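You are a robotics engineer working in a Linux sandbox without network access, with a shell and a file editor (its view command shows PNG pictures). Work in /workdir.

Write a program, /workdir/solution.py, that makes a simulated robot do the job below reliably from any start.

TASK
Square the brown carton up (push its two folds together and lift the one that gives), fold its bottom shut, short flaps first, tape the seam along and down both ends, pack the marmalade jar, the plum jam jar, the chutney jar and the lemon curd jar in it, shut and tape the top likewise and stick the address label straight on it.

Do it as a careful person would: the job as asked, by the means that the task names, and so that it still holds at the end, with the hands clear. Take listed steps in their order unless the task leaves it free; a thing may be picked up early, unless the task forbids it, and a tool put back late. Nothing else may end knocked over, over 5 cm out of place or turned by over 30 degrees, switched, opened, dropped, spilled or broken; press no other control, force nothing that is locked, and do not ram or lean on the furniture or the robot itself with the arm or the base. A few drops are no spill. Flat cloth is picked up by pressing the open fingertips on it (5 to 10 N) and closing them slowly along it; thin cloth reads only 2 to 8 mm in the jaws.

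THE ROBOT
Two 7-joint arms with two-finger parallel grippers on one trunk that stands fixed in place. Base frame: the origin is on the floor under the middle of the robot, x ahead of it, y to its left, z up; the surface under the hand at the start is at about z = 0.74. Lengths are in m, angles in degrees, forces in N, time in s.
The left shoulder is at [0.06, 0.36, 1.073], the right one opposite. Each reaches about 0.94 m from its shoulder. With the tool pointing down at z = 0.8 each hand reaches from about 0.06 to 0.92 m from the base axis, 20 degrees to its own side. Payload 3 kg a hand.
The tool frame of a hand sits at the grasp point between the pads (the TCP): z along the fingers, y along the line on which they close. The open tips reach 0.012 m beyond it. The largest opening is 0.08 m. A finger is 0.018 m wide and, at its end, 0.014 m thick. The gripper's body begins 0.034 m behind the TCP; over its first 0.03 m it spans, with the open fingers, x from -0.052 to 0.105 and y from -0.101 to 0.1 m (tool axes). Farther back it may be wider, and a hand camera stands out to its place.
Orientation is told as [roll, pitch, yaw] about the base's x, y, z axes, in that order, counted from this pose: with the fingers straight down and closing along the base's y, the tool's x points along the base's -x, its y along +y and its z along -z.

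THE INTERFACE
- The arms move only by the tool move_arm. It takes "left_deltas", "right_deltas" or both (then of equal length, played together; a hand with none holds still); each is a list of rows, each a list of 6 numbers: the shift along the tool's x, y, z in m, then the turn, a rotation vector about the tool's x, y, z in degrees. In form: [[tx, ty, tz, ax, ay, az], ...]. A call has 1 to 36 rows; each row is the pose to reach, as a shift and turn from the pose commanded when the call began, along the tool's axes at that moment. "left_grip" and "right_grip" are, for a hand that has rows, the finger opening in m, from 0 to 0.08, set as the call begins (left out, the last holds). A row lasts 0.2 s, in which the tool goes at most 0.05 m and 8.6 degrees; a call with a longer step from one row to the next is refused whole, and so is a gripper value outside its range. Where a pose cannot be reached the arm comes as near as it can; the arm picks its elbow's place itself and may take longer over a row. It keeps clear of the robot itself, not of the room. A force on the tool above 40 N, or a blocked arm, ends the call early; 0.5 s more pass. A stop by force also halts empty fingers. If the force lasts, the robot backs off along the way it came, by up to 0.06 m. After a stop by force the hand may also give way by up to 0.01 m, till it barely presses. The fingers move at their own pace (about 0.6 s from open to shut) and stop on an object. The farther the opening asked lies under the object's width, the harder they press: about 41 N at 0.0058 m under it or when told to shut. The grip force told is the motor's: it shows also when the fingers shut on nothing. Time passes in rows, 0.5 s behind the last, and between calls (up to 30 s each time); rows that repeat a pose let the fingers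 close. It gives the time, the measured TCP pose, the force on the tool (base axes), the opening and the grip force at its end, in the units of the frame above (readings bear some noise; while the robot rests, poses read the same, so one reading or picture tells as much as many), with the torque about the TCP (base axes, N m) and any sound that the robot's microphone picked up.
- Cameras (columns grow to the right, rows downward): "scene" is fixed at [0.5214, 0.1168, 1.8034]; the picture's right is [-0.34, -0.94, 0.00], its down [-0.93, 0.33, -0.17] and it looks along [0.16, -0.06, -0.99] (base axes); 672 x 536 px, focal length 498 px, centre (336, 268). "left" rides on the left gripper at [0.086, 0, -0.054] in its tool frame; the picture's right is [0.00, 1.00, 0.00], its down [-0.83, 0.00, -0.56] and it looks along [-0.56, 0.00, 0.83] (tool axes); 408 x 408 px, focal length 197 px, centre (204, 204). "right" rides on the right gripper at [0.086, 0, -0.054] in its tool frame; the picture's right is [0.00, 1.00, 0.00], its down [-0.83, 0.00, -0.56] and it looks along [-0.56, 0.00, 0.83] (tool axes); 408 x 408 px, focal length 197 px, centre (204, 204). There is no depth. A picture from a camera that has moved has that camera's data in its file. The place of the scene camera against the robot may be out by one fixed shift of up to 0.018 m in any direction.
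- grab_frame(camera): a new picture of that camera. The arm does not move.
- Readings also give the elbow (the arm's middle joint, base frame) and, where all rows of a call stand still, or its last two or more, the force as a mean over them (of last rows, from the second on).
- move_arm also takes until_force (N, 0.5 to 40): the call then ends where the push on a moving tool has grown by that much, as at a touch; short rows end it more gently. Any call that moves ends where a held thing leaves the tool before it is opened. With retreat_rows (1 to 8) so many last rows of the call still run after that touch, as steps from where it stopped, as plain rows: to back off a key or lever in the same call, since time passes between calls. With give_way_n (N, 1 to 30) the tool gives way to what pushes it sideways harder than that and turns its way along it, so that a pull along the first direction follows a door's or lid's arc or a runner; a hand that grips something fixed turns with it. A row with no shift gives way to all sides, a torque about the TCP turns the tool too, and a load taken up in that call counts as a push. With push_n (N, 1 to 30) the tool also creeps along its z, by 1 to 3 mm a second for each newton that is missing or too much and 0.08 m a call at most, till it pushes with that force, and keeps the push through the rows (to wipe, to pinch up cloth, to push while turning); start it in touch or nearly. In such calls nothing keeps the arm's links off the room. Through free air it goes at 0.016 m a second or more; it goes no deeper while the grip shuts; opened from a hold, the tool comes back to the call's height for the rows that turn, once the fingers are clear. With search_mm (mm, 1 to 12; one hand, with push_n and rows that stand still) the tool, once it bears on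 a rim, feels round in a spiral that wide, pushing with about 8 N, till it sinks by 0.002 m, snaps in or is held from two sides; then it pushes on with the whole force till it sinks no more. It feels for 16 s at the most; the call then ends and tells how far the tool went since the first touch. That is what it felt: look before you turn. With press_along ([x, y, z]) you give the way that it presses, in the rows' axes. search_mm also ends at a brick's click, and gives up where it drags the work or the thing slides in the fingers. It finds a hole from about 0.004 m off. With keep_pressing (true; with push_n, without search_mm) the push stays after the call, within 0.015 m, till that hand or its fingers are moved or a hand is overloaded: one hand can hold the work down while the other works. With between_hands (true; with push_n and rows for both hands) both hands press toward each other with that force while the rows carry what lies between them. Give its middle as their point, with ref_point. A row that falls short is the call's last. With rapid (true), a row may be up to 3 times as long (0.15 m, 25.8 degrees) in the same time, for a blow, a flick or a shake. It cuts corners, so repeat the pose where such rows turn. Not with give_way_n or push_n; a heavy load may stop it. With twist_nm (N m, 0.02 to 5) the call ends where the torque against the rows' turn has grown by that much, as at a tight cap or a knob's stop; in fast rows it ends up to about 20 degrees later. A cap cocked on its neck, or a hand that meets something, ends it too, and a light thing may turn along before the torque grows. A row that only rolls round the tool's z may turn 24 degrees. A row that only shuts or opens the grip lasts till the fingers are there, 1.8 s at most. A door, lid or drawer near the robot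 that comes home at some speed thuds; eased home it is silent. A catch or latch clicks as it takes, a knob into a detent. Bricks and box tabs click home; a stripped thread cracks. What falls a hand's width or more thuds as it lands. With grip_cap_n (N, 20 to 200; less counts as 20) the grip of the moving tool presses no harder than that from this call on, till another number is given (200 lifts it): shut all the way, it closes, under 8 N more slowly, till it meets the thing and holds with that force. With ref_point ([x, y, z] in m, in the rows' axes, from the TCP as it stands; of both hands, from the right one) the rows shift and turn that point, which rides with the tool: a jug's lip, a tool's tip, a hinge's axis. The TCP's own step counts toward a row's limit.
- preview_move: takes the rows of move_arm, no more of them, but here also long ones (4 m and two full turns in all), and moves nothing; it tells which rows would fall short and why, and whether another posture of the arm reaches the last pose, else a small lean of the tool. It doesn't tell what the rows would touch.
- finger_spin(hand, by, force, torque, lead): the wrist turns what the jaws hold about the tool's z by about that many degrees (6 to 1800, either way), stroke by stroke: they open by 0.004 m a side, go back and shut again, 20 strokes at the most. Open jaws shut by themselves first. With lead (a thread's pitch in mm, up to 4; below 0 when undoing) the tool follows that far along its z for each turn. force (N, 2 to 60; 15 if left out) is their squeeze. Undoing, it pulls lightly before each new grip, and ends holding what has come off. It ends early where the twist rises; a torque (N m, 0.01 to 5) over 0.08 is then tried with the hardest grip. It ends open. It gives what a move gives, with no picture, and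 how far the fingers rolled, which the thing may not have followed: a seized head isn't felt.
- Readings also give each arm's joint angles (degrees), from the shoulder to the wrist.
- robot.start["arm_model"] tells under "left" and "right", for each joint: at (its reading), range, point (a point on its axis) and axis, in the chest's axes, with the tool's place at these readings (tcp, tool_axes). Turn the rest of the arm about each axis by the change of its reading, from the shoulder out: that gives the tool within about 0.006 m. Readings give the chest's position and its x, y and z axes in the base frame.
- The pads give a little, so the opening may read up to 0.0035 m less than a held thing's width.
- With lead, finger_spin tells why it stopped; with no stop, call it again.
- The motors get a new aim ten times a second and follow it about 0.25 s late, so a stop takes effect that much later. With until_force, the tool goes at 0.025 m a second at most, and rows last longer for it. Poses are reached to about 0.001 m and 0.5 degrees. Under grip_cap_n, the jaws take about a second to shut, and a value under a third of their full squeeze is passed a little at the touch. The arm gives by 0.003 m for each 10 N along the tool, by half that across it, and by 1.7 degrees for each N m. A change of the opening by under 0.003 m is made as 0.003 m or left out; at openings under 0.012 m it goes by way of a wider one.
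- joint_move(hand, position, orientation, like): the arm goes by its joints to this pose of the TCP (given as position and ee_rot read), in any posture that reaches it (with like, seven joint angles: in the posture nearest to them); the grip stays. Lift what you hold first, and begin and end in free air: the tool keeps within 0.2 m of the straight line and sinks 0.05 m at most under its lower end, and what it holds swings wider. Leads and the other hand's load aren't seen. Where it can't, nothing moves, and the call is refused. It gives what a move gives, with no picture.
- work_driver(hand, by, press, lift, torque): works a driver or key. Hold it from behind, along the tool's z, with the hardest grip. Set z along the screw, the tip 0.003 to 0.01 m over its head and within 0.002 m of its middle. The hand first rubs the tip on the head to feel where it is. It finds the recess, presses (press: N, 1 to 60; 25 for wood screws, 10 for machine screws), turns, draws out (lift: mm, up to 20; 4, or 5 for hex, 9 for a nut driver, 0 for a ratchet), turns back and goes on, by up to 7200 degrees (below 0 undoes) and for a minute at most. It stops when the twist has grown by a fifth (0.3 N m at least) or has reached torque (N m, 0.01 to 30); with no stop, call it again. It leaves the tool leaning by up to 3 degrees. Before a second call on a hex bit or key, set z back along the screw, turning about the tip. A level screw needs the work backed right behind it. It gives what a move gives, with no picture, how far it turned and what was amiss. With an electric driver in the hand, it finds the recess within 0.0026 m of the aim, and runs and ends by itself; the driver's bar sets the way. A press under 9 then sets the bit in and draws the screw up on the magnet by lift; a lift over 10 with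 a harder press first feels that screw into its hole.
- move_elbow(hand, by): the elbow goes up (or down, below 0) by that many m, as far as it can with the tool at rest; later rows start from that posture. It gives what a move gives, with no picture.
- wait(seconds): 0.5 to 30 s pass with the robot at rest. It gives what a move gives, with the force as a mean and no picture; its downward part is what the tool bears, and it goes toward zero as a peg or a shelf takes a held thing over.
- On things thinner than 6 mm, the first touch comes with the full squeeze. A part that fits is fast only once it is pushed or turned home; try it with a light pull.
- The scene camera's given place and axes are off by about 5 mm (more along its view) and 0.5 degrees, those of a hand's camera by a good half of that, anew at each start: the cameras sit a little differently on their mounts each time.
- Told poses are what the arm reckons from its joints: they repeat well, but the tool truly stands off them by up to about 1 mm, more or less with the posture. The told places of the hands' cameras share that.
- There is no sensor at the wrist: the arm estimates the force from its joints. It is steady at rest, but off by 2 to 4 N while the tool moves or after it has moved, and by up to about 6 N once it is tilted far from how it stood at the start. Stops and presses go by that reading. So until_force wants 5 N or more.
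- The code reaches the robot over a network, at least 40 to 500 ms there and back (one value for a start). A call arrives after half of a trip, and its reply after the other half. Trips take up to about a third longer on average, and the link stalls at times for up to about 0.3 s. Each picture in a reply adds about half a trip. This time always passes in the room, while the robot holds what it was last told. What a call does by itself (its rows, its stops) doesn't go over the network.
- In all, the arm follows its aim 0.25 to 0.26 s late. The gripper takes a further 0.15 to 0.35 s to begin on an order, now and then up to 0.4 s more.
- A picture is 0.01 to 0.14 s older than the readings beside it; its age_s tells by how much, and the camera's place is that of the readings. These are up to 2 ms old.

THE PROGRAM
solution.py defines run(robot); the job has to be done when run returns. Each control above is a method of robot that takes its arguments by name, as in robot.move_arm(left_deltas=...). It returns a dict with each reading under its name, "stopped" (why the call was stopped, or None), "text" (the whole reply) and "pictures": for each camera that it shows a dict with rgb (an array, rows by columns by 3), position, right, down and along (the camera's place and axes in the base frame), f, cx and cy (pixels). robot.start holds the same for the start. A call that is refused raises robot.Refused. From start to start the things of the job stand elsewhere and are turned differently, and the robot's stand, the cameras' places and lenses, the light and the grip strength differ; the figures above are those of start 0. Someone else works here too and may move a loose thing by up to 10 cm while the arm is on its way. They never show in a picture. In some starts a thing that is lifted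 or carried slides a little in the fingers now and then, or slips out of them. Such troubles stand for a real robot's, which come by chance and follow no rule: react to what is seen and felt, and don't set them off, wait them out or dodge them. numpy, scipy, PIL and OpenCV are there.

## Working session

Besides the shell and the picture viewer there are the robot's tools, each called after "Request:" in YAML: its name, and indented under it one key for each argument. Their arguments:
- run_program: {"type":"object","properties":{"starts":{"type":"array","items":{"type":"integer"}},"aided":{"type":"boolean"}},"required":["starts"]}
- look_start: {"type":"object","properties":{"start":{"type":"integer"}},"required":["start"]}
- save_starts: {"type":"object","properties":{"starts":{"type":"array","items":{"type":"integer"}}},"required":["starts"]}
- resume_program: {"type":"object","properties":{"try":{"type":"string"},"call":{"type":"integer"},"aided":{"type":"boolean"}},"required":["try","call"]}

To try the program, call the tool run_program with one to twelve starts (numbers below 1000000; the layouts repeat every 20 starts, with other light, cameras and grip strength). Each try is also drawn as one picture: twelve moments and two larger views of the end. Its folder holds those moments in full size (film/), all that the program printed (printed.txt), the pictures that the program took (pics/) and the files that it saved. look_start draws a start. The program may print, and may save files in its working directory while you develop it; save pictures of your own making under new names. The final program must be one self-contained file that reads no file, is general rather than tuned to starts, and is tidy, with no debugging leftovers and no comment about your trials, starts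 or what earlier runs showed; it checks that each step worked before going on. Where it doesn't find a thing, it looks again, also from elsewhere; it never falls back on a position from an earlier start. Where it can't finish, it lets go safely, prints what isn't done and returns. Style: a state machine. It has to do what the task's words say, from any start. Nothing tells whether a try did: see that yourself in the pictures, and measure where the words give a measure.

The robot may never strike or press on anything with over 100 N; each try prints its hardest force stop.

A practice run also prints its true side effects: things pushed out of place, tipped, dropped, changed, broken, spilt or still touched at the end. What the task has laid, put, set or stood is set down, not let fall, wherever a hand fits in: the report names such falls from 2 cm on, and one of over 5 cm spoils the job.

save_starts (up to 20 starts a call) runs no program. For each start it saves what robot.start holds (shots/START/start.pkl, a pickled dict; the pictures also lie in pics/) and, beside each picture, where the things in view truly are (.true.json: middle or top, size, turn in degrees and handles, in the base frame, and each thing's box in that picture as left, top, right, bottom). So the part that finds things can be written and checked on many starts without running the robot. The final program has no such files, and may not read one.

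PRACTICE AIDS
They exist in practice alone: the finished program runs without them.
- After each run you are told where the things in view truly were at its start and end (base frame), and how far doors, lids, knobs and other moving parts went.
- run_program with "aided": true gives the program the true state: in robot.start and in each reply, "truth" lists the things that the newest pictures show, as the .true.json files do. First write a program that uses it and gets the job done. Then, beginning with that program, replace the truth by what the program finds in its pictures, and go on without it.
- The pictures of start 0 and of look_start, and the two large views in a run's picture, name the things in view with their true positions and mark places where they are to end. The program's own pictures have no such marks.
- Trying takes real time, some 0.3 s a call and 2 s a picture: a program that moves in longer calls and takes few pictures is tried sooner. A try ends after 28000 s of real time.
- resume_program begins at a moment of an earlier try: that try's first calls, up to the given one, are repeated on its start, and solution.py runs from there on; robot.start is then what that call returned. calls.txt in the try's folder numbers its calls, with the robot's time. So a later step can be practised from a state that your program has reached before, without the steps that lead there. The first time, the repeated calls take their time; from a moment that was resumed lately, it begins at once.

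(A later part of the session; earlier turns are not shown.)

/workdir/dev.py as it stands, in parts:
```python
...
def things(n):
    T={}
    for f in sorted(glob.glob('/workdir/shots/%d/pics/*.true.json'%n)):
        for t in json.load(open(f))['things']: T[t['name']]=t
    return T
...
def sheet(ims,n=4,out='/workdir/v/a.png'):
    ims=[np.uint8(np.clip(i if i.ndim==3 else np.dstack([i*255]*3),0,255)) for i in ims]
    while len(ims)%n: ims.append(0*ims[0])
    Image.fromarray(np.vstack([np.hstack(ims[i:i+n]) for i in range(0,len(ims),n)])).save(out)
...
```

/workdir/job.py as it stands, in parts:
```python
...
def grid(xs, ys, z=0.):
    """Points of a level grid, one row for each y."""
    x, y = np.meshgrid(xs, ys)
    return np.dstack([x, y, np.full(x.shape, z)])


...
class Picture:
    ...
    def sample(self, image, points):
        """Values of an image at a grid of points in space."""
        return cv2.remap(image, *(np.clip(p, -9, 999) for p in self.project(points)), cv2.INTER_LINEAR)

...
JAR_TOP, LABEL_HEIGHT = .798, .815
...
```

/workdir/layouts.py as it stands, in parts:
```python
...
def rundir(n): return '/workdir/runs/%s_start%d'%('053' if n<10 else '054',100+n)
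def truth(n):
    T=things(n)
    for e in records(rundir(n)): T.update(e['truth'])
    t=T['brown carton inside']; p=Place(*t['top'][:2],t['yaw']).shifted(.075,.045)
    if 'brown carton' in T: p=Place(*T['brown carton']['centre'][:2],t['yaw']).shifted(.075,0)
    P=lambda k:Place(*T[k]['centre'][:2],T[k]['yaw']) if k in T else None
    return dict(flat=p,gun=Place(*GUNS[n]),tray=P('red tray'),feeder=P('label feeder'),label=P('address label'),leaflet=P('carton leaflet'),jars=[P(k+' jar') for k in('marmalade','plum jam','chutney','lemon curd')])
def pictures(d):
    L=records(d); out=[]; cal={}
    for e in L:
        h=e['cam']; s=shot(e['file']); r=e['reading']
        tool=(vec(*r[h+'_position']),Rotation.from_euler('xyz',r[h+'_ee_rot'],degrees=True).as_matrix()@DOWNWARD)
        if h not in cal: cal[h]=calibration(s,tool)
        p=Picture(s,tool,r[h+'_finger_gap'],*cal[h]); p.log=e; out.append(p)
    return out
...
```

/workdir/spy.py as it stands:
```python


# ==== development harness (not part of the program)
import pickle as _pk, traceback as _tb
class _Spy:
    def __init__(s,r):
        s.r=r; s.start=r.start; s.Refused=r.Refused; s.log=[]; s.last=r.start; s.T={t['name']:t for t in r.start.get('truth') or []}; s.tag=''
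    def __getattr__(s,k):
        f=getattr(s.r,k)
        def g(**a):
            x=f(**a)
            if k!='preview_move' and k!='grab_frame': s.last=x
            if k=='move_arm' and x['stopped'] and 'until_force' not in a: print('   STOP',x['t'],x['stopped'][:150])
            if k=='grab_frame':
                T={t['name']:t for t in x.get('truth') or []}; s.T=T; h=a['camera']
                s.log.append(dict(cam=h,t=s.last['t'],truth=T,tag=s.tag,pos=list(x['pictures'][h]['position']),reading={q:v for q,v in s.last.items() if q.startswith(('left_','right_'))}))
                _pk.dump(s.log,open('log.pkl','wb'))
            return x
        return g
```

```bash
cd /workdir; for r in 020 021 023 026 043 044 045 048 050 051; do echo "=== $r"; cat runs/${r}_start5/solution.py; done
```

```text
=== 020
import sys
sys.path.insert(0,'/workdir')
from steps import *
def run(robot):
    b=Bot(robot); T={t['name']:t for t in robot.start['truth']}
    o,yaw=flatpose(T); W=V(.52,-.22,.74)
    square(b,o,yaw,W,-115)
    T=tr(b,name='rest'); brief(T,'rest'); o,yaw=flatpose(T)
    tipup(b,o,yaw,wall(T),W)
    T=tr(b,('scene','left'),'stand'); brief(T,'stand')
    for n,t in T.items():
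        if 'bottom flap' in n: print(n,t['pivot'],t['axis'],t['handles'])
=== 021
import sys
sys.path.insert(0,'/workdir')
from steps import *
def run(robot):
    b=Bot(robot); T=tr(b); c,u,w=standpose(T); print(c,u)
    def P(s,phi,**k): return shortpose(c,u,s,phi,**k)
    up=lambda q,d:(q[0]+UP*d,q[1])
    b.go('left',up(P(-1,0,off=.03),.12),grip=.08)
    b.go2([up(P(-1,0,off=.03),.12),P(-1,0,off=.025)],[up(P(1,0,off=.03),.12),P(1,0,off=.025)],.08,.08)
    def arc(a0,a1):
        A=np.linspace(a0,a1,int(abs(a1-a0)/8)+2); b.go2([P(-1,a) for a in A],[P(1,a) for a in A],v=.008)
        print(a1,b.force('left'),b.force('right')); brief(tr(b,name='s%d'%a1),str(a1))
    arc(0,45); arc(45,90); arc(90,25); arc(25,130); arc(130,40)
=== 023
import sys
sys.path.insert(0,'/workdir')
from steps import *
def run(robot):
    b=Bot(robot); c=V(.5185,-.217,.917); u=V(-.5408,-.8412,0)
    def P(s,a): return shortpose(c,u,s,a,r=np.interp(a,[120,165],[.04,.028]),ln=np.interp(a,[130,165],[20,13]))
    def arc(a0,a1):
        A=np.linspace(a0,a1,int(abs(a1-a0)/8)+2); b.go2([P(-1,a) for a in A],[P(1,a) for a in A],v=.008)
        print(a1,b.force('left'),b.force('right')); brief(tr(b,name='s%d'%a1),str(a1))
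    arc(130,168); arc(168,60)
    b.go2([above(b.cmd['left'],.12)],[above(b.cmd['right'],.12)],0,0)
    T=tr(b); c=V(*T['brown carton inside']['top']); c[2]=.917; u,w=axes(T['brown carton inside']['yaw'])
    def P(s,a,**k): return longpose(c,u,s,a,**k)
    Rl=P(-1,0,off=.03); Rr=P(1,0,off=.03)
    b.go('left',above(Rl,.12))
    b.go('right',(c+.2*w+.15*u+.2*UP,rpy(0,0,60)),above(Rr,.12))
    b.go2([Rl],[Rr])
    def arc(a0,a1):
        A=np.linspace(a0,a1,int(abs(a1-a0)/8)+2); b.go2([P(-1,a) for a in A],[P(1,a) for a in A],v=.008)
        print(a1,b.force('left'),b.force('right')); brief(tr(b,name='l%d'%a1),str(a1))
    arc(0,25); arc(25,60); arc(60,92); arc(92,25)
=== 026
import sys
sys.path.insert(0,'/workdir')
from steps import *
def run(robot):
    b=Bot(robot); c=V(.452,-.2195,.917); u,w=axes(-99)
    g=V(.54,-.528,.769); G=rot(UP,3); p=g+G@GRIP
    R=frame(z=-UP*cosd(25)+u*sind(25),x=-u); H=(c-.07*u+UP*.002-R@V(.009,0,.012),R)
    b.go('left',(c+UP*.1,None),v=.02)
    b.go('left',(V(.45,-.05,1.1),rpy(0,0,0)),above(H,.12),above(H,.065),grip=.07)
    b.go('left',above(H,.025),v=.01); b.go('left',H,v=.006,grip=.04); ft(b,'left','hold')
    b.go('right',(p+UP*.1,G@rpy()),(p,G@rpy()),grip=.06)
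    b.grip('right',0,5)
    b.go('right',(p+UP*.12,None),v=.02); b.go('right',(p+UP*.3,None))
    b.go('right',gtool(c+.25*u+.04*w+UP*.08,u,60),gtool(c+.0*u+UP*.04,u,70))
    def chk(tag):
        ft(b,'right',tag); print('   L',b.force('left')); T=tr(b,('scene','left'),name=tag); gun(T); brief(T)
    chk('near')
    b.go('right',gtool(c-UP*.0,u,70),v=.004,until_force=6); ft(b,'right','touch')
    dz=b.pose('right')[0][2]-gtool(c,u,70)[0][2]; print('dz',dz); r=c+UP*(dz-.004)
    b.go('right',gtool(r,u,70),v=.004); chk('press')
    b.go('right',gtool(r+.04*u,u,70),v=.008); ft(b,'right','d0')
    b.go('right',gtool(r+.08*u,u,70),v=.008); chk('d1')
=== 043
import sys
sys.path.insert(0,'/workdir')
from steps import *
def run(robot):
    b=Bot(robot)
    tipup2(b,V(.5445,-.2375,.74),-112.8,V(.47,-.23,.74)); T=tr(b,('left','scene'),name='up'); brief(T)
    c,u,w=standpose(T,'top'); print(c,u,[T[k]['pivot'] for k in T if 'top flap' in k])
    b.jm('right',V(.6,-.45,1.06),rpy(0,0,60),like=QH)
    b.go('left',(V(.36,-.1,1.06),rpy(0,0,-20)))
    spread(b,c,w,.074); brief(tr(b,name='long'))
=== 044
import sys
sys.path.insert(0,'/workdir')
from steps import *
def run(robot):
    b=Bot(robot); c=V(.469,-.2245,.843); u,w=axes(-121)
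    b.go2([(c-.17*u+UP*.2,rpy(0,0,-60))],[(c+.17*u+UP*.2,rpy(0,0,60))])
    spread(b,c-UP*.004,u,.104,ln=15); T=tr(b,name='short'); brief(T)
    b.go('right',(V(.5,-.55,1.1),rpy()))
    c,u,w=standpose(tr(b,('left','scene')),'top'); print(c,u); yaw=math.degrees(math.atan2(w[1],w[0]))
    for p,(i,j) in zip([(.456,.064),(.538,.063),(.458,.146),(.54,.145)],[(1,-1),(1,1),(-1,-1),(-1,1)]):
        jar(b,p,c+.033*i*u+.033*j*w,yaw); brief(tr(b,('left',),'j%d%d'%(i,j)))
=== 045
import sys
sys.path.insert(0,'/workdir')
from steps import *
def run(robot):
    b=Bot(robot); c=V(.4685,-.2235,.843); u,w=axes(-122.7); yaw=-32.7
    S=lambda s,a:short2(c,u,s,a); Lg=lambda s,a:long2(c,u,s,a)
    def look(tag): b.show(tag); brief(tr(b,('scene',),tag))
    b.go2([out(S(-1,-70),-u*.015+UP*.12),out(S(-1,-70),-u*.015)],[out(S(1,-70),u*.015+UP*.12),out(S(1,-70),u*.015)],.08,.08)
    A=range(-70,121,10)
    b.go2([S(-1,a) for a in A],[S(1,a) for a in A],v=.02); look('short')
    b.go2([S(-1,70),above(S(-1,50),.07)],[S(1,70),above(S(1,50),.07)],v=.025); look('rest')
    Rh=frame(z=-UP*cosd(6)-w*sind(6),x=w); H=lambda z:(c+w*.046+UP*(z-.843),Rh)
    b.go2([(c-.16*w-.08*u+UP*.16,rpy(0,0,yaw)),out(Lg(-1,-70),-w*.015+UP*.1),out(Lg(-1,-70),-w*.015)],[(c+.16*u+UP*.17,rpy(0,0,yaw+90)),(c+.06*w+.05*u+UP*.14,rpy(0,0,yaw+170)),H(.92)],0,.08)
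    b.go('right',H(.826),v=.015); look('hold')
    b.go('left',*[Lg(-1,a) for a in range(-70,1,10)],v=.02); look('L0')
    b.go('left',*[Lg(-1,a) for a in range(10,41,10)],Lg(-1,45),v=.02); look('L45')
    b.go('right',H(.93),v=.025); b.go('right',out(Lg(1,-70),w*.015+UP*.08),out(Lg(1,-70),w*.015),grip=0); look('left')
    b.go('right',*[Lg(1,a) for a in range(-70,41,10)],v=.02); look('R40')
    A=range(50,93,7)
    b.go2([Lg(-1,a) for a in A],[Lg(1,a) for a in A],v=.015); look('92')
    b.go2([Lg(-1,50),above(Lg(-1,30),.07)],[Lg(1,50),above(Lg(1,30),.07)],v=.025); look('end')
=== 048
import sys
sys.path.insert(0,'/workdir')
from steps import *
def run(robot):
    b=Bot(robot); c=V(.4675,-.2245,.843); u,w=axes(-122.3)
    Lg=lambda a:long2(c,u,-1,a); Rg=lambda a:out(long2(c,u,1,a),u*.045)
    b.go('right',above(b.cmd['right'],.105),v=.025); b.go('right',out(Rg(-70),w*.015+UP*.08),out(Rg(-70),w*.015),grip=0)
    b.go('right',*[Rg(a) for a in range(-70,41,10)],v=.02)
    A=range(52,89,9)
    b.go2([Lg(a) for a in A],[Rg(a) for a in A],v=.015); ff(b,'88'); press(b,'right',12); ff(b,'pin'); brief(tr(b))
    handover(b,c,u); ff(b,'hold'); T=tr(b,name='hold'); brief(T)
    if T['brown carton front top flap']['now']<85: return
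    getgun(b,V(.541,-.527,.769),3); halftape2(b,c,u); brief(tr(b,('left','scene'),'taped'))
=== 050
import sys
sys.path.insert(0,'/workdir')
from steps import *
def run(robot):
    b=Bot(robot); c=V(.4635,-.2226,.843); u,w=axes(-118); measure(b)
    b.go('left',endhold(c,u,.06),endhold(c,u,.02),grip=.05); b.go('left',endhold(c,u,.001),v=.004); press(b,'left',18,keep_pressing=True)
    halftape3(b,c,u)
    b.go('left',above(b.cmd['left'],.1),(V(.45,0.05,1.06),rpy(0,0,-60)))
    t=tr(b,('right',))['red tape gun']
    g=V(.541,-.527,.769); G=rot(UP,3); R=G@Rot.from_euler('y',-HOLD['beta'],degrees=True).as_matrix()@rpy(); p=g+G@ROLLER-R@HOLD['roller']
    b.go('right',(p+UP*.25,G@rpy()),(p+UP*.04,R))
    b.go('right',(p-UP*.01,R),v=.005,until_force=5); ff(b,'gun down'); print(b.pose('right')[0]-p)
    b.grip('right',.06,4); b.go('right',(p+R@V(0,0,-.08),R),(p+UP*.25,G@rpy()))
    b.go('right',look_pose(c+u*.1-UP*.03,.2,rpy(0,0,62))); brief(tr(b,('right','scene'),'put'))
    b.go('right',(V(.5,-.5,1.06),rpy()))
    getlabel(b,V(.644,.118,.815)-.057*V(cosd(3),sind(3),0),3)
=== 051
import sys
sys.path.insert(0,'/workdir')
from steps import *
def run(robot):
    b=Bot(robot); c=V(.4625,-.2245,.845); u,w=axes(-118)
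    def RL(az,t): d=V(cosd(az),sind(az),0); return frame(z=d*sind(t)-UP*cosd(t),x=np.cross(UP,d))
    def st(t,cams=('left','scene')):
        T=tr(b,cams,t); l=T.get('address label'); ff(b,t); brief(T)
        if l: print('   label',np.round(np.array([u,w,UP])@(V(*l['centre'])-c),4),l['yaw'],l['tilt'],l['foot_top_z'])
    m=c+w*.028; far=m+u*.05
    def L(h): return far-u*np.interp(h,[.03,.05,.07,.084],[.102,.095,.084,.073])+UP*h,RL(-118,50)
    b.go('left',(V(.53,.1,1.05),RL(3,15)),(V(.53,-.05,1.05),RL(-118,15)),L(.12)); b.show('over',q=1)
    Rr=frame(z=-UP*cosd(10)-u*sind(10),x=u); F=lambda a,z,s=0:(m+a*u+s*w+UP*(z+.0135),Rr)
    b.go('right',(V(.45,-.45,1.05),rpy(0,0,62)),F(.12,.1),grip=0); st('a',('right','left'))
    b.go('left',L(.084),L(.07),L(.05),L(.03),v=.006); st('b',('right','left'))
    b.go('right',F(.04,.015)); b.go('right',F(.04,-.01),v=.003,until_force=6); st('c',('right','left'))
    b.grip('left',.012,3); st('d',('left',))
    b.go('left',out(L(.03),-u*.02+UP*.008),out(L(.03),-u*.05+UP*.03),v=.006); st('e',('right','left'))
    b.go('left',out(L(.03),-u*.12+UP*.15))
    b.go('right',F(.04,.06),F(.12,.1)); st('f',('right','scene'))
```

```bash
cd /workdir; ls runs | tail -22; ls runs/049_start5 runs/050_start5 runs/051_start5; cat runs/050_start5/printed.txt | cut -c1-220 | head -40; cat runs/051_start5/printed.txt | cut -c1-220
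python3 -c "
from dev import *
f=['049_start5/hover_left','049_start5/hover_right','050_start5/hover_left','050_start5/hover_right','050_start5/corner_left','050_start5/put_right']
sheet([np.array(Image.open('runs/'+x+'.png').convert('RGB')) for x in f],3)"
```

```text
052_start22
052_start23
053_start100
053_start101
053_start102
053_start103
053_start104
053_start105
053_start106
053_start107
053_start108
053_start109
054_start110
054_start111
054_start112
054_start113
054_start114
054_start115
054_start116
054_start117
054_start118
054_start119
runs/049_start5:
calls.txt
film
film.png
hover_left.json
hover_left.png
hover_right.json
hover_right.png
pics
printed.txt
solution.py
spun.json
spun.png
spun_left.json
spun_left.png
taped.json
taped.png
taped_left.json
taped_left.png

runs/050_start5:
calls.txt
corner_left.json
corner_left.png
film
film.png
hover_left.json
hover_left.png
hover_right.json
hover_right.png
l0_left.json
l0_left.png
l1_left.json
l1_left.png
l2_left.json
l2_left.png
l3.json
l3.png
l3_left.json
l3_left.png
pics
printed.txt
put.json
put.png
put_right.json
put_right.png
solution.py

runs/051_start5:
a_left.json
a_left.png
a_right.json
a_right.png
b_left.json
b_left.png
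b_right.json
b_right.png
c_left.json
c_left.png
c_right.json
c_right.png
calls.txt
d_left.json
d_left.png
e_left.json
e_left.png
e_right.json
e_right.png
f.json
f.png
f_right.json
f_right.png
film
film.png
pics
printed.txt
solution.py
beta 37.3 grip [-0.0581 -0.0176 -0.0014] roller [-0.16   -0.0324  0.1201]
beta 37.3 grip [-0.0588 -0.0173 -0.0015] roller [-0.1606 -0.0327  0.1206]
top R [-2.  -0.5  2.4] [0.61, -0.57, -0.29] 0.0219 L [-2.8  2.5 16.9] heard: rip, rip
STOP stopped in row 6 (right hand): the force on the tool changed by as muc
wall R [-3.2 -4.  -4.8] [-0.14, -0.21, -0.45] 0.0221 L [-3.5  2.9 19.3] heard: rip
a 0.11717225075713121
pressed R [-6.5 -9.6 -4.1] [-0.57, -0.04, 0.01] 0.0223 L [-2.9  3.5 17.8] 
leg1 R [-4.8 -9.1 -3.1] [-0.66, -0.03, -0.04] 0.0223 L [-2.9  2.6 17.1] heard: rip
leg2 R [-5.4 -9.4 -2.7] [-0.47, -0.16, -0.3] 0.0225 L [-3.   2.8 17.4] heard: rip, snap, rip
off R [-2.4 -3.  -5.6] [-0.11, -0.25, -0.37] 0.0223 L [-3.3  2.5 19.2] heard: snap
beta 37.6 grip [-0.0584 -0.016  -0.0016] roller [-0.1597 -0.034   0.1211]
STOP stopped in row 10 (right hand): the force on the tool changed by as mu
gun down R [ 0.3 -0.2 -3.9] [-0.02, 0.34, -0.32] 0.0221 L [-0.9 -0.2 -0.7] 
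[0.00130769 0.0005814  0.00054493]
 C[0.529, -0.26, 0.792] yaw-118.0 tilt90 ktf:90 kw:91 ftf:90 ltf:90 lw:89 rtf:90 rw:89
pinch [-2.3, 1.8, 13.7] [-0.2, -0.77, 0.02] gap 0.0039 26.4 q [-15, 34, 42, 128, -130, 45, 46]
peel [-0.6, 0.0, -2.3] [-0.11, -0.16, -0.15] gap 0.0005 27.0 q [-17, 26, 45, 133, -125, 41, 45]
up [-0.2, 0.4, -1.7] [-0.14, 0.03, -0.09] gap 0.0005 27.0 q [-21, -4, 48, 141, -98, 20, 31]
{'name': 'address label', 'centre': [0.569, 0.114, 0.955], 'size': [0.076, 0.114, 0.0], 'yaw': -87.0, 'tilt': 51, 'foot_top_z': [0.912, 0.997]}
over l 539.1 [0.497, -0.217, 0.966] F [-0.2, 0.5, -0.2] g 0.0005 q [8, 43, 46, 97, 30, 41, -188]
over r 539.1 [0.498, -0.498, 1.062] F [-0.5, 0.0, 0.1] g 0.06 q [-63, -20, 43, 136, 15, 60, -29]
a R [ 0.4 -0.1  1. ] [-0.17, -0.1, -0.04] 0.0 L [-1.5 -1.6 -1.8] 
 C[0.529, -0.26, 0.792] yaw-118.0 tilt90 ktf:90 kw:91 ftf:90 ltf:90 lw:89 rtf:90 rw:89
   label [0.0134 0.027  0.079 ] 152.0 51 [0.882, 0.967]
b R [0.2 0.1 0.8] [-0.09, -0.23, -0.08] 0.0 L [-2.6 -3.9 -1. ] 
 C[0.529, -0.26, 0.792] yaw-118.0 tilt90 ktf:90 kw:91 ftf:90 ltf:90 lw:89 rtf:90 rw:89
   label [0.     0.0266 0.016 ] 152.0 8 [0.844, 0.877]
STOP stopped in row 7 (right hand): the force on the tool changed by as muc
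c R [-1.2  0.1  0.1] [0.07, -0.16, 0.01] 0.0 L [-0.8 -3.3 -0.8] 
 C[0.529, -0.259, 0.792] yaw-118.0 tilt90 ktf:90 kw:91 ftf:90 ltf:90 lw:89 rtf:90 rw:89
   label [-0.0009  0.0261  0.016 ] 152.0 11 [0.844, 0.877]
d R [-1.3  0.   0.2] [0.07, -0.16, 0.0] 0.0 L [-1.  -2.9 -1.1] 
 C[0.529, -0.259, 0.792] yaw-118.0 tilt90 ktf:90 kw:91 ftf:90 ltf:90 lw:89 rtf:90 rw:89
   label [-0.0022  0.0266  0.013 ] 152.0 11 [0.844, 0.872]
e R [-1.3 -0.1  0.2] [0.09, -0.15, 0.0] 0.0 L [-2.4 -2.4 -1. ] 
 C[0.529, -0.259, 0.792] yaw-118.0 tilt90 ktf:90 kw:91 ftf:90 ltf:90 lw:89 rtf:90 rw:89
   label [-0.0058  0.0269  0.    ] 152.0 0 [0.844, 0.845]
f R [-0.3 -0.9 -0.6] [0.0, 0.14, -0.1] 0.0 L [-1.9 -2.3 -1. ] 
 C[0.529, -0.259, 0.792] yaw-118.0 tilt90 ktf:90 kw:91 ftf:90 ltf:90 lw:89 rtf:90 rw:89
   label [-0.0058  0.0269  0.    ] 152.0 0 [0.844, 0.845]
```

View /workdir/v/a.png

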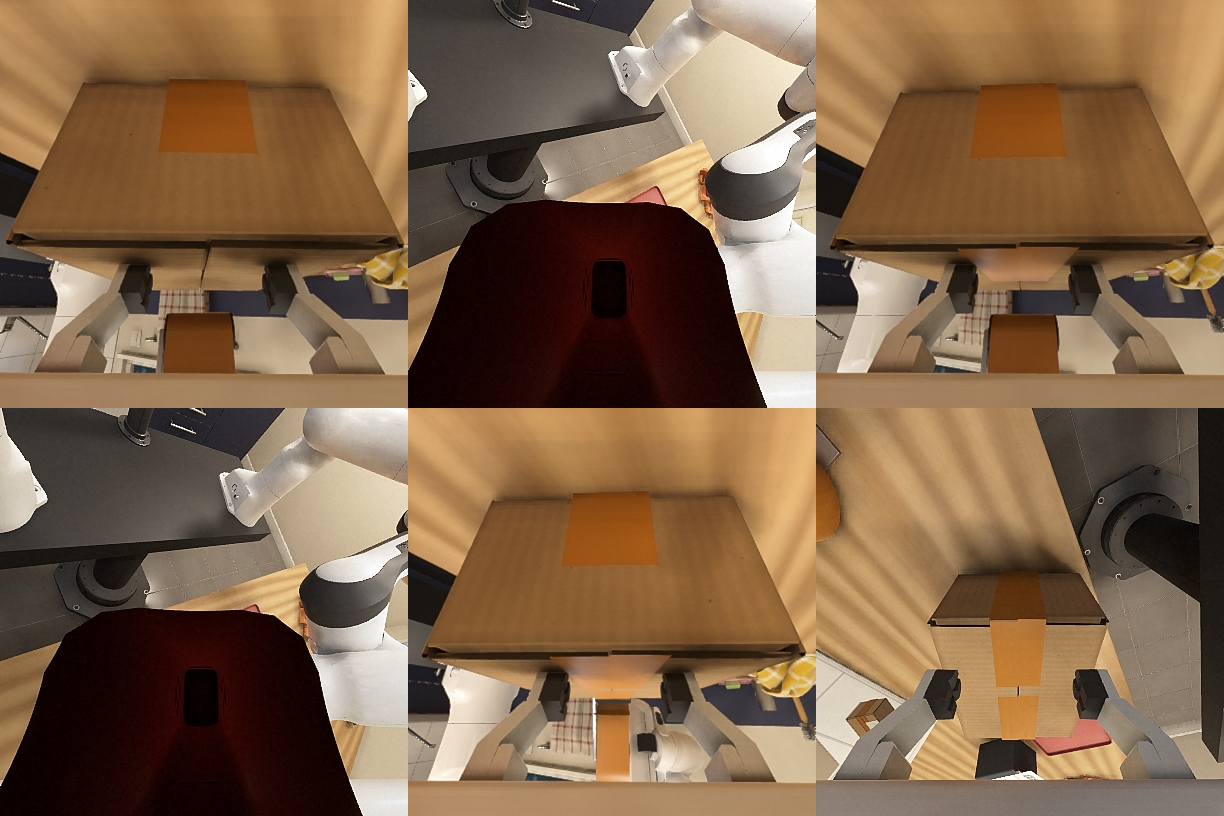

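```bash
cd /workdir; cat runs/042_start5/solution.py; cat runs/042_start5/printed.txt | cut -c1-200; cat runs/037_start5/solution.py; cat runs/049_start5/solution.py; head -12 runs/051_start5/calls.txt; tail -5 runs/051_start5/calls.txt
python3 -c "
from dev import *
import collections
N=collections.Counter()
for n in range(20):
    T=things(n); N.update(T.keys())
print(N)
T=things(5)
for k in('label feeder','carton leaflet','red tray','red tape gun','address label'): print(T.get(k))
f=['050_start5/l1_left','050_start5/l3_left','051_start5/a_right','051_start5/a_left','051_start5/b_right','051_start5/f_right']
sheet([np.array(Image.open('runs/'+x+'.png').convert('RGB')) for x in f],3)"
```

```text
import sys
sys.path.insert(0,'/workdir')
from steps import *
def run(robot):
    b=Bot(robot); c=V(.4586,-.2184,.917); u,w=axes(-107)
    b.jm('right',V(.5,-.45,1.06),rpy(),like=QH); b.show('jm','r',1)
    tumble(b,c,u,V(.51,-.22,0),-113); 
    b.go2([(V(.45,0,1.06),rpy())],[(V(.5,-.55,1.1),rpy())]); T=tr(b,name='lying'); brief(T)
    M,yaw=flatpose(T); yaw-=180*(yaw>0)
    tipup2(b,M,yaw,V(.47,-.23,.74)); brief(tr(b,('left','scene'),name='up'))
jm r 256.0 [0.5, -0.45, 1.06] F [-0.6, -1.1, -0.2] g 0.06 q [8, -17, -18, 138, -6, 58, -7]
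near l 260.1 [0.444, -0.073, 0.897] F [-1.6, -1.5, -1.5] g 0.0 q [-7, 40, 38, 124, 87, 66, -48]
near r 260.1 [0.364, -0.332, 0.898] F [-2.5, -3.6, -0.1] g 0.0 q [68, -42, -114, 162, 49, 59, -48]
squeeze l 261.5 [0.441, -0.086, 0.899] F [1.0, 8.5, 0.7] g 0.0
squeeze r 261.5 [0.37, -0.318, 0.897] F [-4.4, -13.8, 2.9] g 0.0
turned l 265.9 [0.622, -0.136, 0.884] F [2.3, 5.6, -1.9] g 0.0 q [8, 64, 28, 74, 70, 74, 67]
turned r 265.9 [0.527, -0.359, 0.883] F [-6.6, -11.4, -1.4] g 0.0 q [97, -47, -125, 138, 65, 58, 43]
 kbf:90 ktf:-0 kw:93 fbf:90 lbf:90 ltf:-1 lw:87 rbf:90 rtf:1 rw:87
 kbf:90 ktf:-0 kw:93 fbf:90 ltf:-1 lw:87 rbf:90 rtf:1 rw:87
Traceback (most recent call last):
  File "solution.py", line 9, in run
    M,yaw=flatpose(T); yaw-=180*(yaw>0)
          ~~~~~~~~^^^
  File "/workdir/lib.py", line 122, in flatpose
    t=T['brown carton']; return V(t['centre'][0],t['centre'][1],.74),t['yaw']
      ~^^^^^^^^^^^^^^^^
KeyError: 'brown carton'
import sys
sys.path.insert(0,'/workdir')
from steps import *
def run(robot):
    b=Bot(robot); c=V(.4548,-.215,.917); yaw=-98; u,w=axes(yaw)
    spin(b,c,192); T=tr(b); brief(T)
    c,u,w=boxpose(T); u=u*np.sign(-u[1]); print(c,u)
    if u[1]>-.9: return
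    b.go('left',endhold(c,u,.06),endhold(c,u,.01),grip=.06); b.go('left',endhold(c,u,-.007),v=.004); ff(b,'hold')
    halftape(b,c,u)
    b.go('left',above(b.cmd['left'],.1),(c+.16*u-.13*np.cross(UP,u)+UP*.12,frame(z=-UP,x=u*.8-np.cross(UP,u)*.6)),grip=.08); brief(tr(b,('left',),'end'))
    b.go('left',(V(.42,0,1.1),rpy(0,0,-45)))
    putgun(b,V(.54,-.528,.769),3); T=tr(b,('scene','right'),'put'); gun(T); brief(T)
    c,u,w=boxpose(T); u=u*np.sign(-u[1])
    tumble(b,c,u,V(.50,-.22,0),-112); brief(tr(b,name='lying'))
import sys
sys.path.insert(0,'/workdir')
from steps import *
def run(robot):
    b=Bot(robot); c=V(.464,-.225,.843); u,w=axes(-125)
    halftape2(b,c,u); brief(tr(b,('left','scene'),'taped'))
    spin(b,c,205,14); T=tr(b,('left','scene'),'spun'); brief(T)
1 4.1 s move_arm
2 5.3 s move_arm
3 7.7 s move_arm
4 14.9 s move_arm
5 15.0 s grab_frame
6 18.9 s move_arm
7 22.3 s move_arm
8 22.4 s grab_frame
9 29.7 s move_arm
10 31.1 s move_arm
11 33.6 s move_arm
12 33.7 s grab_frame
318 555.5 s grab_frame
319 557.7 s move_arm
320 559.8 s move_arm
321 559.9 s grab_frame
322 560.1 s grab_frame
Counter({'marmalade jar': 20, 'brown carton inside': 20, 'plum jam jar': 20, 'chutney jar': 20, 'lemon curd jar': 20, 'address label': 20, 'brown carton left wall': 20, 'brown carton front top flap': 20, 'brown carton back wall': 19, 'brown carton left top flap': 19, 'brown carton back top flap': 18, 'carton leaflet': 15, 'label feeder': 14, 'brown carton left bottom flap': 12, 'brown carton': 11, 'brown carton front bottom flap': 11, 'orange t-shirt': 11, 'brown carton back bottom flap': 10, 'red tray': 8, 'brown carton right top flap': 4, 'red tape gun': 4, 'brown carton right wall': 3, 'brown carton right bottom flap': 1})
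{'name': 'label feeder', 'centre': [0.67, 0.12, 0.777], 'size': [0.12, 0.118, 0.075], 'yaw': -87.0, 'tilt': 0, 'foot_top_z': [0.74, 0.815], 'box': [309, 107, 386, 185]}
{'name': 'carton leaflet', 'centre': [0.861, -0.288, 0.873], 'size': [0.42, 0.193, 0.265], 'yaw': -82.0, 'tilt': 0, 'foot_top_z': [0.74, 1.005], 'box': [421, 80, 672, 415]}
None
None
{'name': 'address label', 'centre': [0.644, 0.118, 0.815], 'size': [0.076, 0.114, 0.0], 'yaw': -87.0, 'tilt': 0, 'foot_top_z': [0.814, 0.816], 'box': [300, 116, 370, 155]}
```

View /workdir/v/a.png

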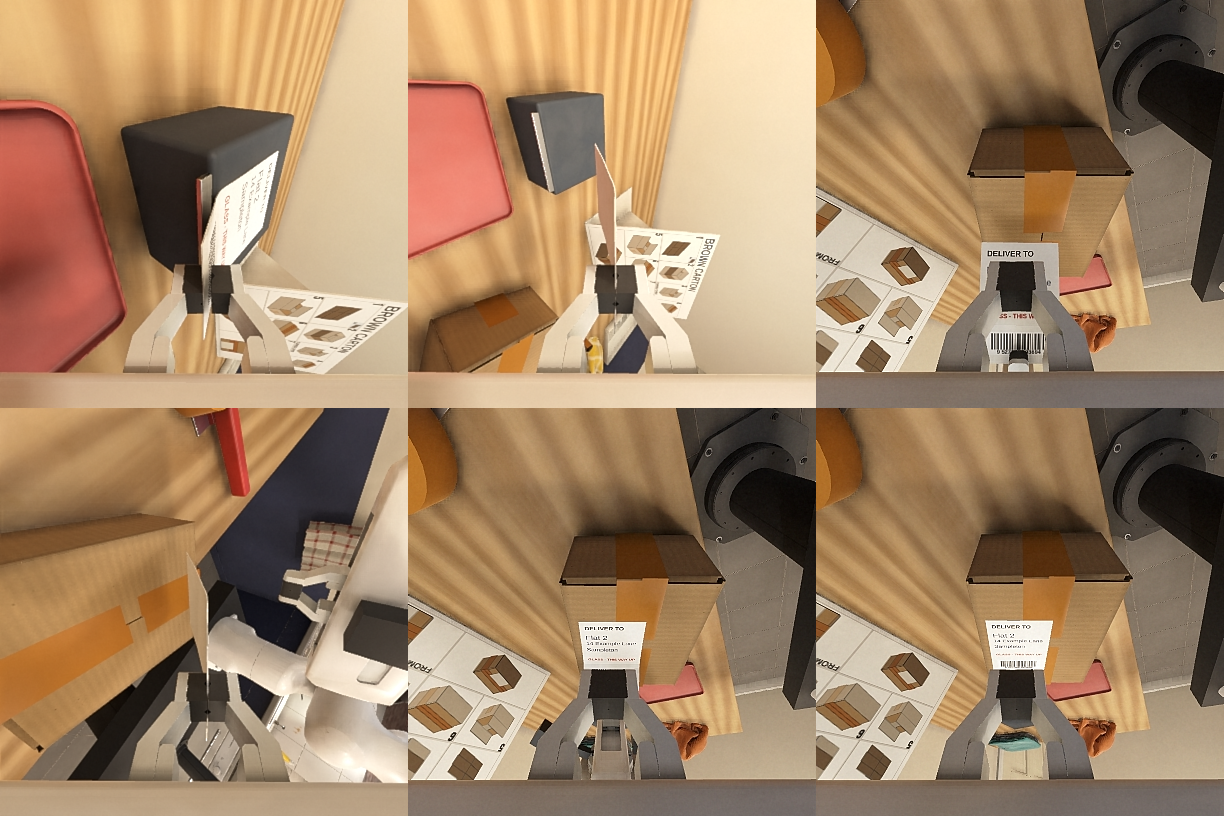

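```bash
cd /workdir; cat t2.py; echo ------; cat t3.py; echo -----; cat t4.py; python3 -c "
from layouts import *
for n in range(20):
    T=things(n); t=T.get('orange t-shirt'); print(n,t and (t['centre'],t['size'],t['foot_top_z']))"; cat kin.py col.py | head -80
```

```text
from layouts import *
import time
def err(p,q,per=360): return '%5.1f %5.1f %5.1f'%((p.x-q.x)*1e3,(p.y-q.y)*1e3,wrap(p.yaw-q.yaw,per))
for n in range(20):
    t=truth(n); P=pictures(rundir(n)); t0=time.time(); s='%2d'%n
    best=max((locate(P[1:2],Carton(Place()).shape,Place(x,y,-90),.1,180) for x in(.42,.64) for y in(-.22,)),key=lambda a:a[1]); s+=' flat '+err(best[0],t['flat'])+' q%.2f'%best[1]
    p,q=locate(P[3:4],Carton(Place()).shape,best[0],.02,5); s+=' '+err(p,t['flat'])+' q%.2f'%q
    p,q=locate(P[1:2],GUN,Place(.55,-.52,0),.25,60); s+=' |gun '+err(p,t['gun'])+' q%.2f'%q
    p,q=locate(P[5:6],GUN,p,.02,8); s+=' '+err(p,t['gun'])+' q%.2f'%q
    p,q=locate(P[:1],TRAY,Place(.5,.15,0),.25,45); s+=' |tray '+err(p,t['tray'],90)+' q%.2f'%q
    p,q=locate(P[:1],LABEL,Place(.68,.12,0),.22,45); L=t['label']; L=replace(L,yaw=L.yaw+90); s+=' |lab '+err(p,L)+' q%.2f'%q
    p,q=locate(P[4:5],LABEL,p,.02,8); s+=' '+err(p,L)+' q%.2f'%q
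    print(s,'%.0fs'%(time.time()-t0),flush=True)
------
from layouts import *
for n in range(20):
    t=truth(n); P=pictures(rundir(n)); s='%2d edge %.3f'%(n,table_edge(P[:2]))
    p,q=locate([P[1],first(rundir(n),'right')],LEAFLET,Place(.75,-.22,0),.2,25); L=t['leaflet']; s+=' leaf %.3f %.2f %3.0f q%.2f'%(p.x,p.y,p.yaw,q)+(' (%.3f %.2f %3.0f)'%(L.x,L.y,L.yaw+90) if L else ' '*18)
    for k in(0,2):
        s+=' |'
        for p,q in find_jars(P[k:k+1],t['tray'],.2):
            j=min(t['jars'],key=p.distance); s+=' %.0f/%.2f'%(1e3*j.distance(p),q)
    print(s)
-----
from layouts import *
rows=[]
for k in (0,2):
  for ns in ((0,3,5,13,14),(1,4,11,17,19)):
    r=[];m=[]
    for n in ns:
        t=truth(n); p=pictures(rundir(n))[k]; c=t['tray']; G=grid(c.x+np.arange(-.11,.11,.001),c.y+np.arange(-.11,.11,.001),JAR_TOP)
        r.append(p.sample(p.rgb,G)); m.append(p.sample(p.colours['lid'],G))
    rows+=r+m if k==0 or ns[0]==0 else []
sheet(rows,10)
0 None
import numpy as np,pickle,math
from scipy.spatial.transform import Rotation as Rot
from lib import *
_d=pickle.load(open('/workdir/shots/0/start.pkl','rb'))
def rodr(a,t):
    K=np.array([[0,-a[2],a[1]],[a[2],0,-a[0]],[-a[1],a[0],0]]); return np.eye(3)+math.sin(t)*K+(1-math.cos(t))*K@K
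class Arm:
    def __init__(s,h):
        m=_d['arm_model'][h]; s.at=np.radians(m['at']); s.rng=np.radians(m['range']); c=V(0,0,1.073)
        s.pt=np.array(m['point'])+c; s.ax=np.array([unit(a) for a in m['axis']]); s.tcp=V(*m['tcp'])+c; s.R=np.array(m['tool_axes']).T
    def fk(s,q):
        R=np.eye(3);t=np.zeros(3);P=[];A=[]
        for i in range(7):
            P.append(R@s.pt[i]+t);A.append(R@s.ax[i])
            Ri=rodr(s.ax[i],q[i]-s.at[i]); t=R@(s.pt[i]-Ri@s.pt[i])+t; R=R@Ri
        return R@s.tcp+t,R@s.R,np.array(P),np.array(A)
    def ik(s,p,R,q,it=60,center=0.05):
        q=q.copy(); mid=s.rng.mean(1); half=(s.rng[:,1]-s.rng[:,0])/2
        for k in range(it):
            x,Rx,P,A=s.fk(q); e=np.r_[p-x,0.3*Rot.from_matrix(R@Rx.T).as_rotvec()]
            J=np.vstack([np.cross(A,x-P).T,0.3*A.T]); Ji=J.T@np.linalg.inv(J@J.T+1e-4*np.eye(6))
            n=(q-mid)/half; dq=Ji@e
            if k<it-8: dq+=(np.eye(7)-Ji@J)@(-center*10*n**5)
            dq*=min(1,0.3/max(1e-9,abs(dq).max())); q=np.clip(q+dq,s.rng[:,0],s.rng[:,1])
        x,Rx,P,A=s.fk(q)
        return q,np.linalg.norm(p-x)+0.003*ang(R,Rx)
    def margin(s,q): return np.degrees(np.minimum(q-s.rng[:,0],s.rng[:,1]-q).min())
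    def solve(s,p,R,n=8,seed=0):
        g=np.random.default_rng(seed); out=[]
        for k in range(n):
            q0=s.at if k==0 else np.clip(s.at+g.normal(size=7)*[0.7,0.5,0.7,0.3,1.2,0.6,1.5],s.rng[:,0],s.rng[:,1])
            q,e=s.ik(np.asarray(p,float),R,q0)
            if e<0.002: out.append(q)
        return out
    def track(s,poses,q):
        qs=[];worst=0
        for p,R in poses:
            q,e=s.ik(np.asarray(p,float),R,q,it=20); qs.append(q); worst=max(worst,e)
        return np.array(qs),worst
ARM={h:Arm(h) for h in('left','right')}
def deg(q): return np.round(np.degrees(q)).astype(int).tolist()
from kin import *
def seg(a,b,r,n=None):
    n=n or max(2,int(np.linalg.norm(b-a)/0.03)+1); return [np.r_[a+(b-a)*t,r] for t in np.linspace(0,1,n)]
def handpts(gap=0.03):
    S=[]
    for z in(-.055,-.085): S+=seg(V(0,-.08,z),V(0,.08,z),.024)
    S+=seg(V(.03,0,-.09),V(.09,0,-.07),.012)+[V(.091,0,-.065,.022),V(-.04,0,-.062,.02)]
    for s in(-1,1): S+=seg(V(0,s*(gap/2+.008),.003),V(0,s*(gap/2+.014),-.03),.01,4)
    S+=seg(V(0,0,-.13),V(0,0,-.2),.046)
    return np.array(S)
def arm(h,q,gap=.03):
    x,R,P,A=ARM[h].fk(q); H=handpts(gap); H[:,:3]=x+H[:,:3]@R.T
    sh=P[0]; el=P[3]; wr=P[4]; f=x-R[:,2]*.2034
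    S=seg(sh-UP*.3,sh,.07)+seg(sh-A[1]*.06,sh+A[1]*.06,.06)+seg(sh,P[2]+(sh-P[2])*.2,.06)+seg(P[2]+(sh-P[2])*.2,el,.055)+seg(el-A[3]*.055,el+A[3]*.055,.055)
    e2=wr-A[4]*np.dot(wr-el,A[4])*.75
    S+=seg(el,e2,.055)+seg(e2,wr,.05)+seg(wr-A[5]*.07,wr+A[5]*.07,.05)+seg(wr,f,.05)+seg(f,f-R[:,2]*.04,.045)
    return np.vstack([S,H])
GUN=np.array(seg(V(-.14,-.0165,0),V(-.03,-.0165,0),.015)+[V(.038+.033*cosd(a),.009+.033*sind(a),z,.021) for a in range(0,360,45) for z in(-.01,.01)]+seg(V(.142,-.05,-.016),V(.142,-.05,.016),.012,3)+seg(V(-.03,-.03,-.02),V(.13,-.045,-.02),.01))
def dist(A,B):
    D=np.linalg.norm(A[:,None,:3]-B[None,:,:3],axis=2)-A[:,None,3]-B[None,:,3]; return D.min()
GRIP=V(-.055,-.0165,0); RG=Rot.from_euler('y',-33,degrees=True).as_matrix()@rpy()
def gtool(r,t,phi): G=gunR(t,phi); return r+G@(GRIP-ROLLER),G@RG
def gpts(r,t,phi): G=gunR(t,phi); S=GUN.copy(); S[:,:3]=r+(S[:,:3]-ROLLER)@G.T; return S
def stroke(c,u,f0=125,f1=30):
    return [(c+u*a+UP*z,f) for a,z,f in((-.119,-.045,f0),(-.119,.012,f0-10),(-.08,.014,100),(0,.014,85),(.06,.014,65),(.119,.014,f1+10),(.119,-.045,f1))]Traceback (most recent call last):
  File "<string>", line 4, in <module>
    T=things(n); t=T.get('orange t-shirt'); print(n,t and (t['centre'],t['size'],t['foot_top_z']))
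                                                                       ~^^^^^^^^
KeyError: 'size'
```

```bash
cd /workdir; python3 -c "
from layouts import *
for n in range(20):
    T=things(n); t=T.get('orange t-shirt'); print(n,t and str({k:v for k,v in t.items() if k not in('name','box')})[:150])
rows=[]
for n in (0,3,5,13,14,1,4,11):
    t=truth(n); p=pictures(rundir(n))[2]; r=[]
    for c in t['jars']:
        G=grid(c.x+np.arange(-.03,.03,.0006),c.y+np.arange(-.03,.03,.0006),JAR_TOP); rows.append(p.sample(p.rgb,G))
sheet(rows,8)"
```

```text
0 None
1 {'centre': [0.558, 0.514, 0.772], 'corners': [[0.452, 0.516, 0.75], [0.603, 0.398, 0.75], [0.667, 0.492, 0.742], [0.484, 0.613, 0.743]], 'top_z': 0.85
2 {'centre': [0.508, 0.464, 0.772], 'corners': [[0.402, 0.466, 0.75], [0.553, 0.348, 0.75], [0.617, 0.442, 0.742], [0.434, 0.563, 0.743]], 'top_z': 0.85
3 None
4 None
5 None
6 {'centre': [0.458, 0.514, 0.772], 'corners': [[0.352, 0.515, 0.75], [0.503, 0.398, 0.75], [0.567, 0.492, 0.742], [0.384, 0.613, 0.743]], 'top_z': 0.85
7 {'centre': [0.508, 0.464, 0.772], 'corners': [[0.402, 0.466, 0.75], [0.553, 0.348, 0.75], [0.617, 0.442, 0.742], [0.434, 0.563, 0.743]], 'top_z': 0.85
8 {'centre': [0.508, 0.514, 0.772], 'corners': [[0.402, 0.516, 0.75], [0.553, 0.398, 0.75], [0.617, 0.492, 0.742], [0.434, 0.613, 0.743]], 'top_z': 0.85
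9 None
10 None
11 None
12 None
13 {'centre': [0.559, 0.614, 0.772], 'corners': [[0.452, 0.615, 0.75], [0.603, 0.497, 0.75], [0.668, 0.591, 0.742], [0.484, 0.713, 0.743]], 'top_z': 0.85
14 {'centre': [0.508, 0.514, 0.772], 'corners': [[0.402, 0.516, 0.75], [0.553, 0.398, 0.75], [0.617, 0.492, 0.742], [0.434, 0.613, 0.743]], 'top_z': 0.85
15 {'centre': [0.458, 0.514, 0.772], 'corners': [[0.352, 0.515, 0.75], [0.503, 0.398, 0.75], [0.567, 0.492, 0.742], [0.384, 0.613, 0.743]], 'top_z': 0.85
16 None
17 {'centre': [0.458, 0.414, 0.772], 'corners': [[0.352, 0.415, 0.75], [0.503, 0.298, 0.75], [0.567, 0.392, 0.742], [0.384, 0.513, 0.743]], 'top_z': 0.85
18 {'centre': [0.459, 0.464, 0.772], 'corners': [[0.352, 0.465, 0.75], [0.503, 0.347, 0.75], [0.568, 0.441, 0.742], [0.384, 0.563, 0.743]], 'top_z': 0.85
19 {'centre': [0.508, 0.514, 0.772], 'corners': [[0.402, 0.516, 0.75], [0.553, 0.398, 0.75], [0.617, 0.492, 0.742], [0.434, 0.613, 0.743]], 'top_z': 0.85
```

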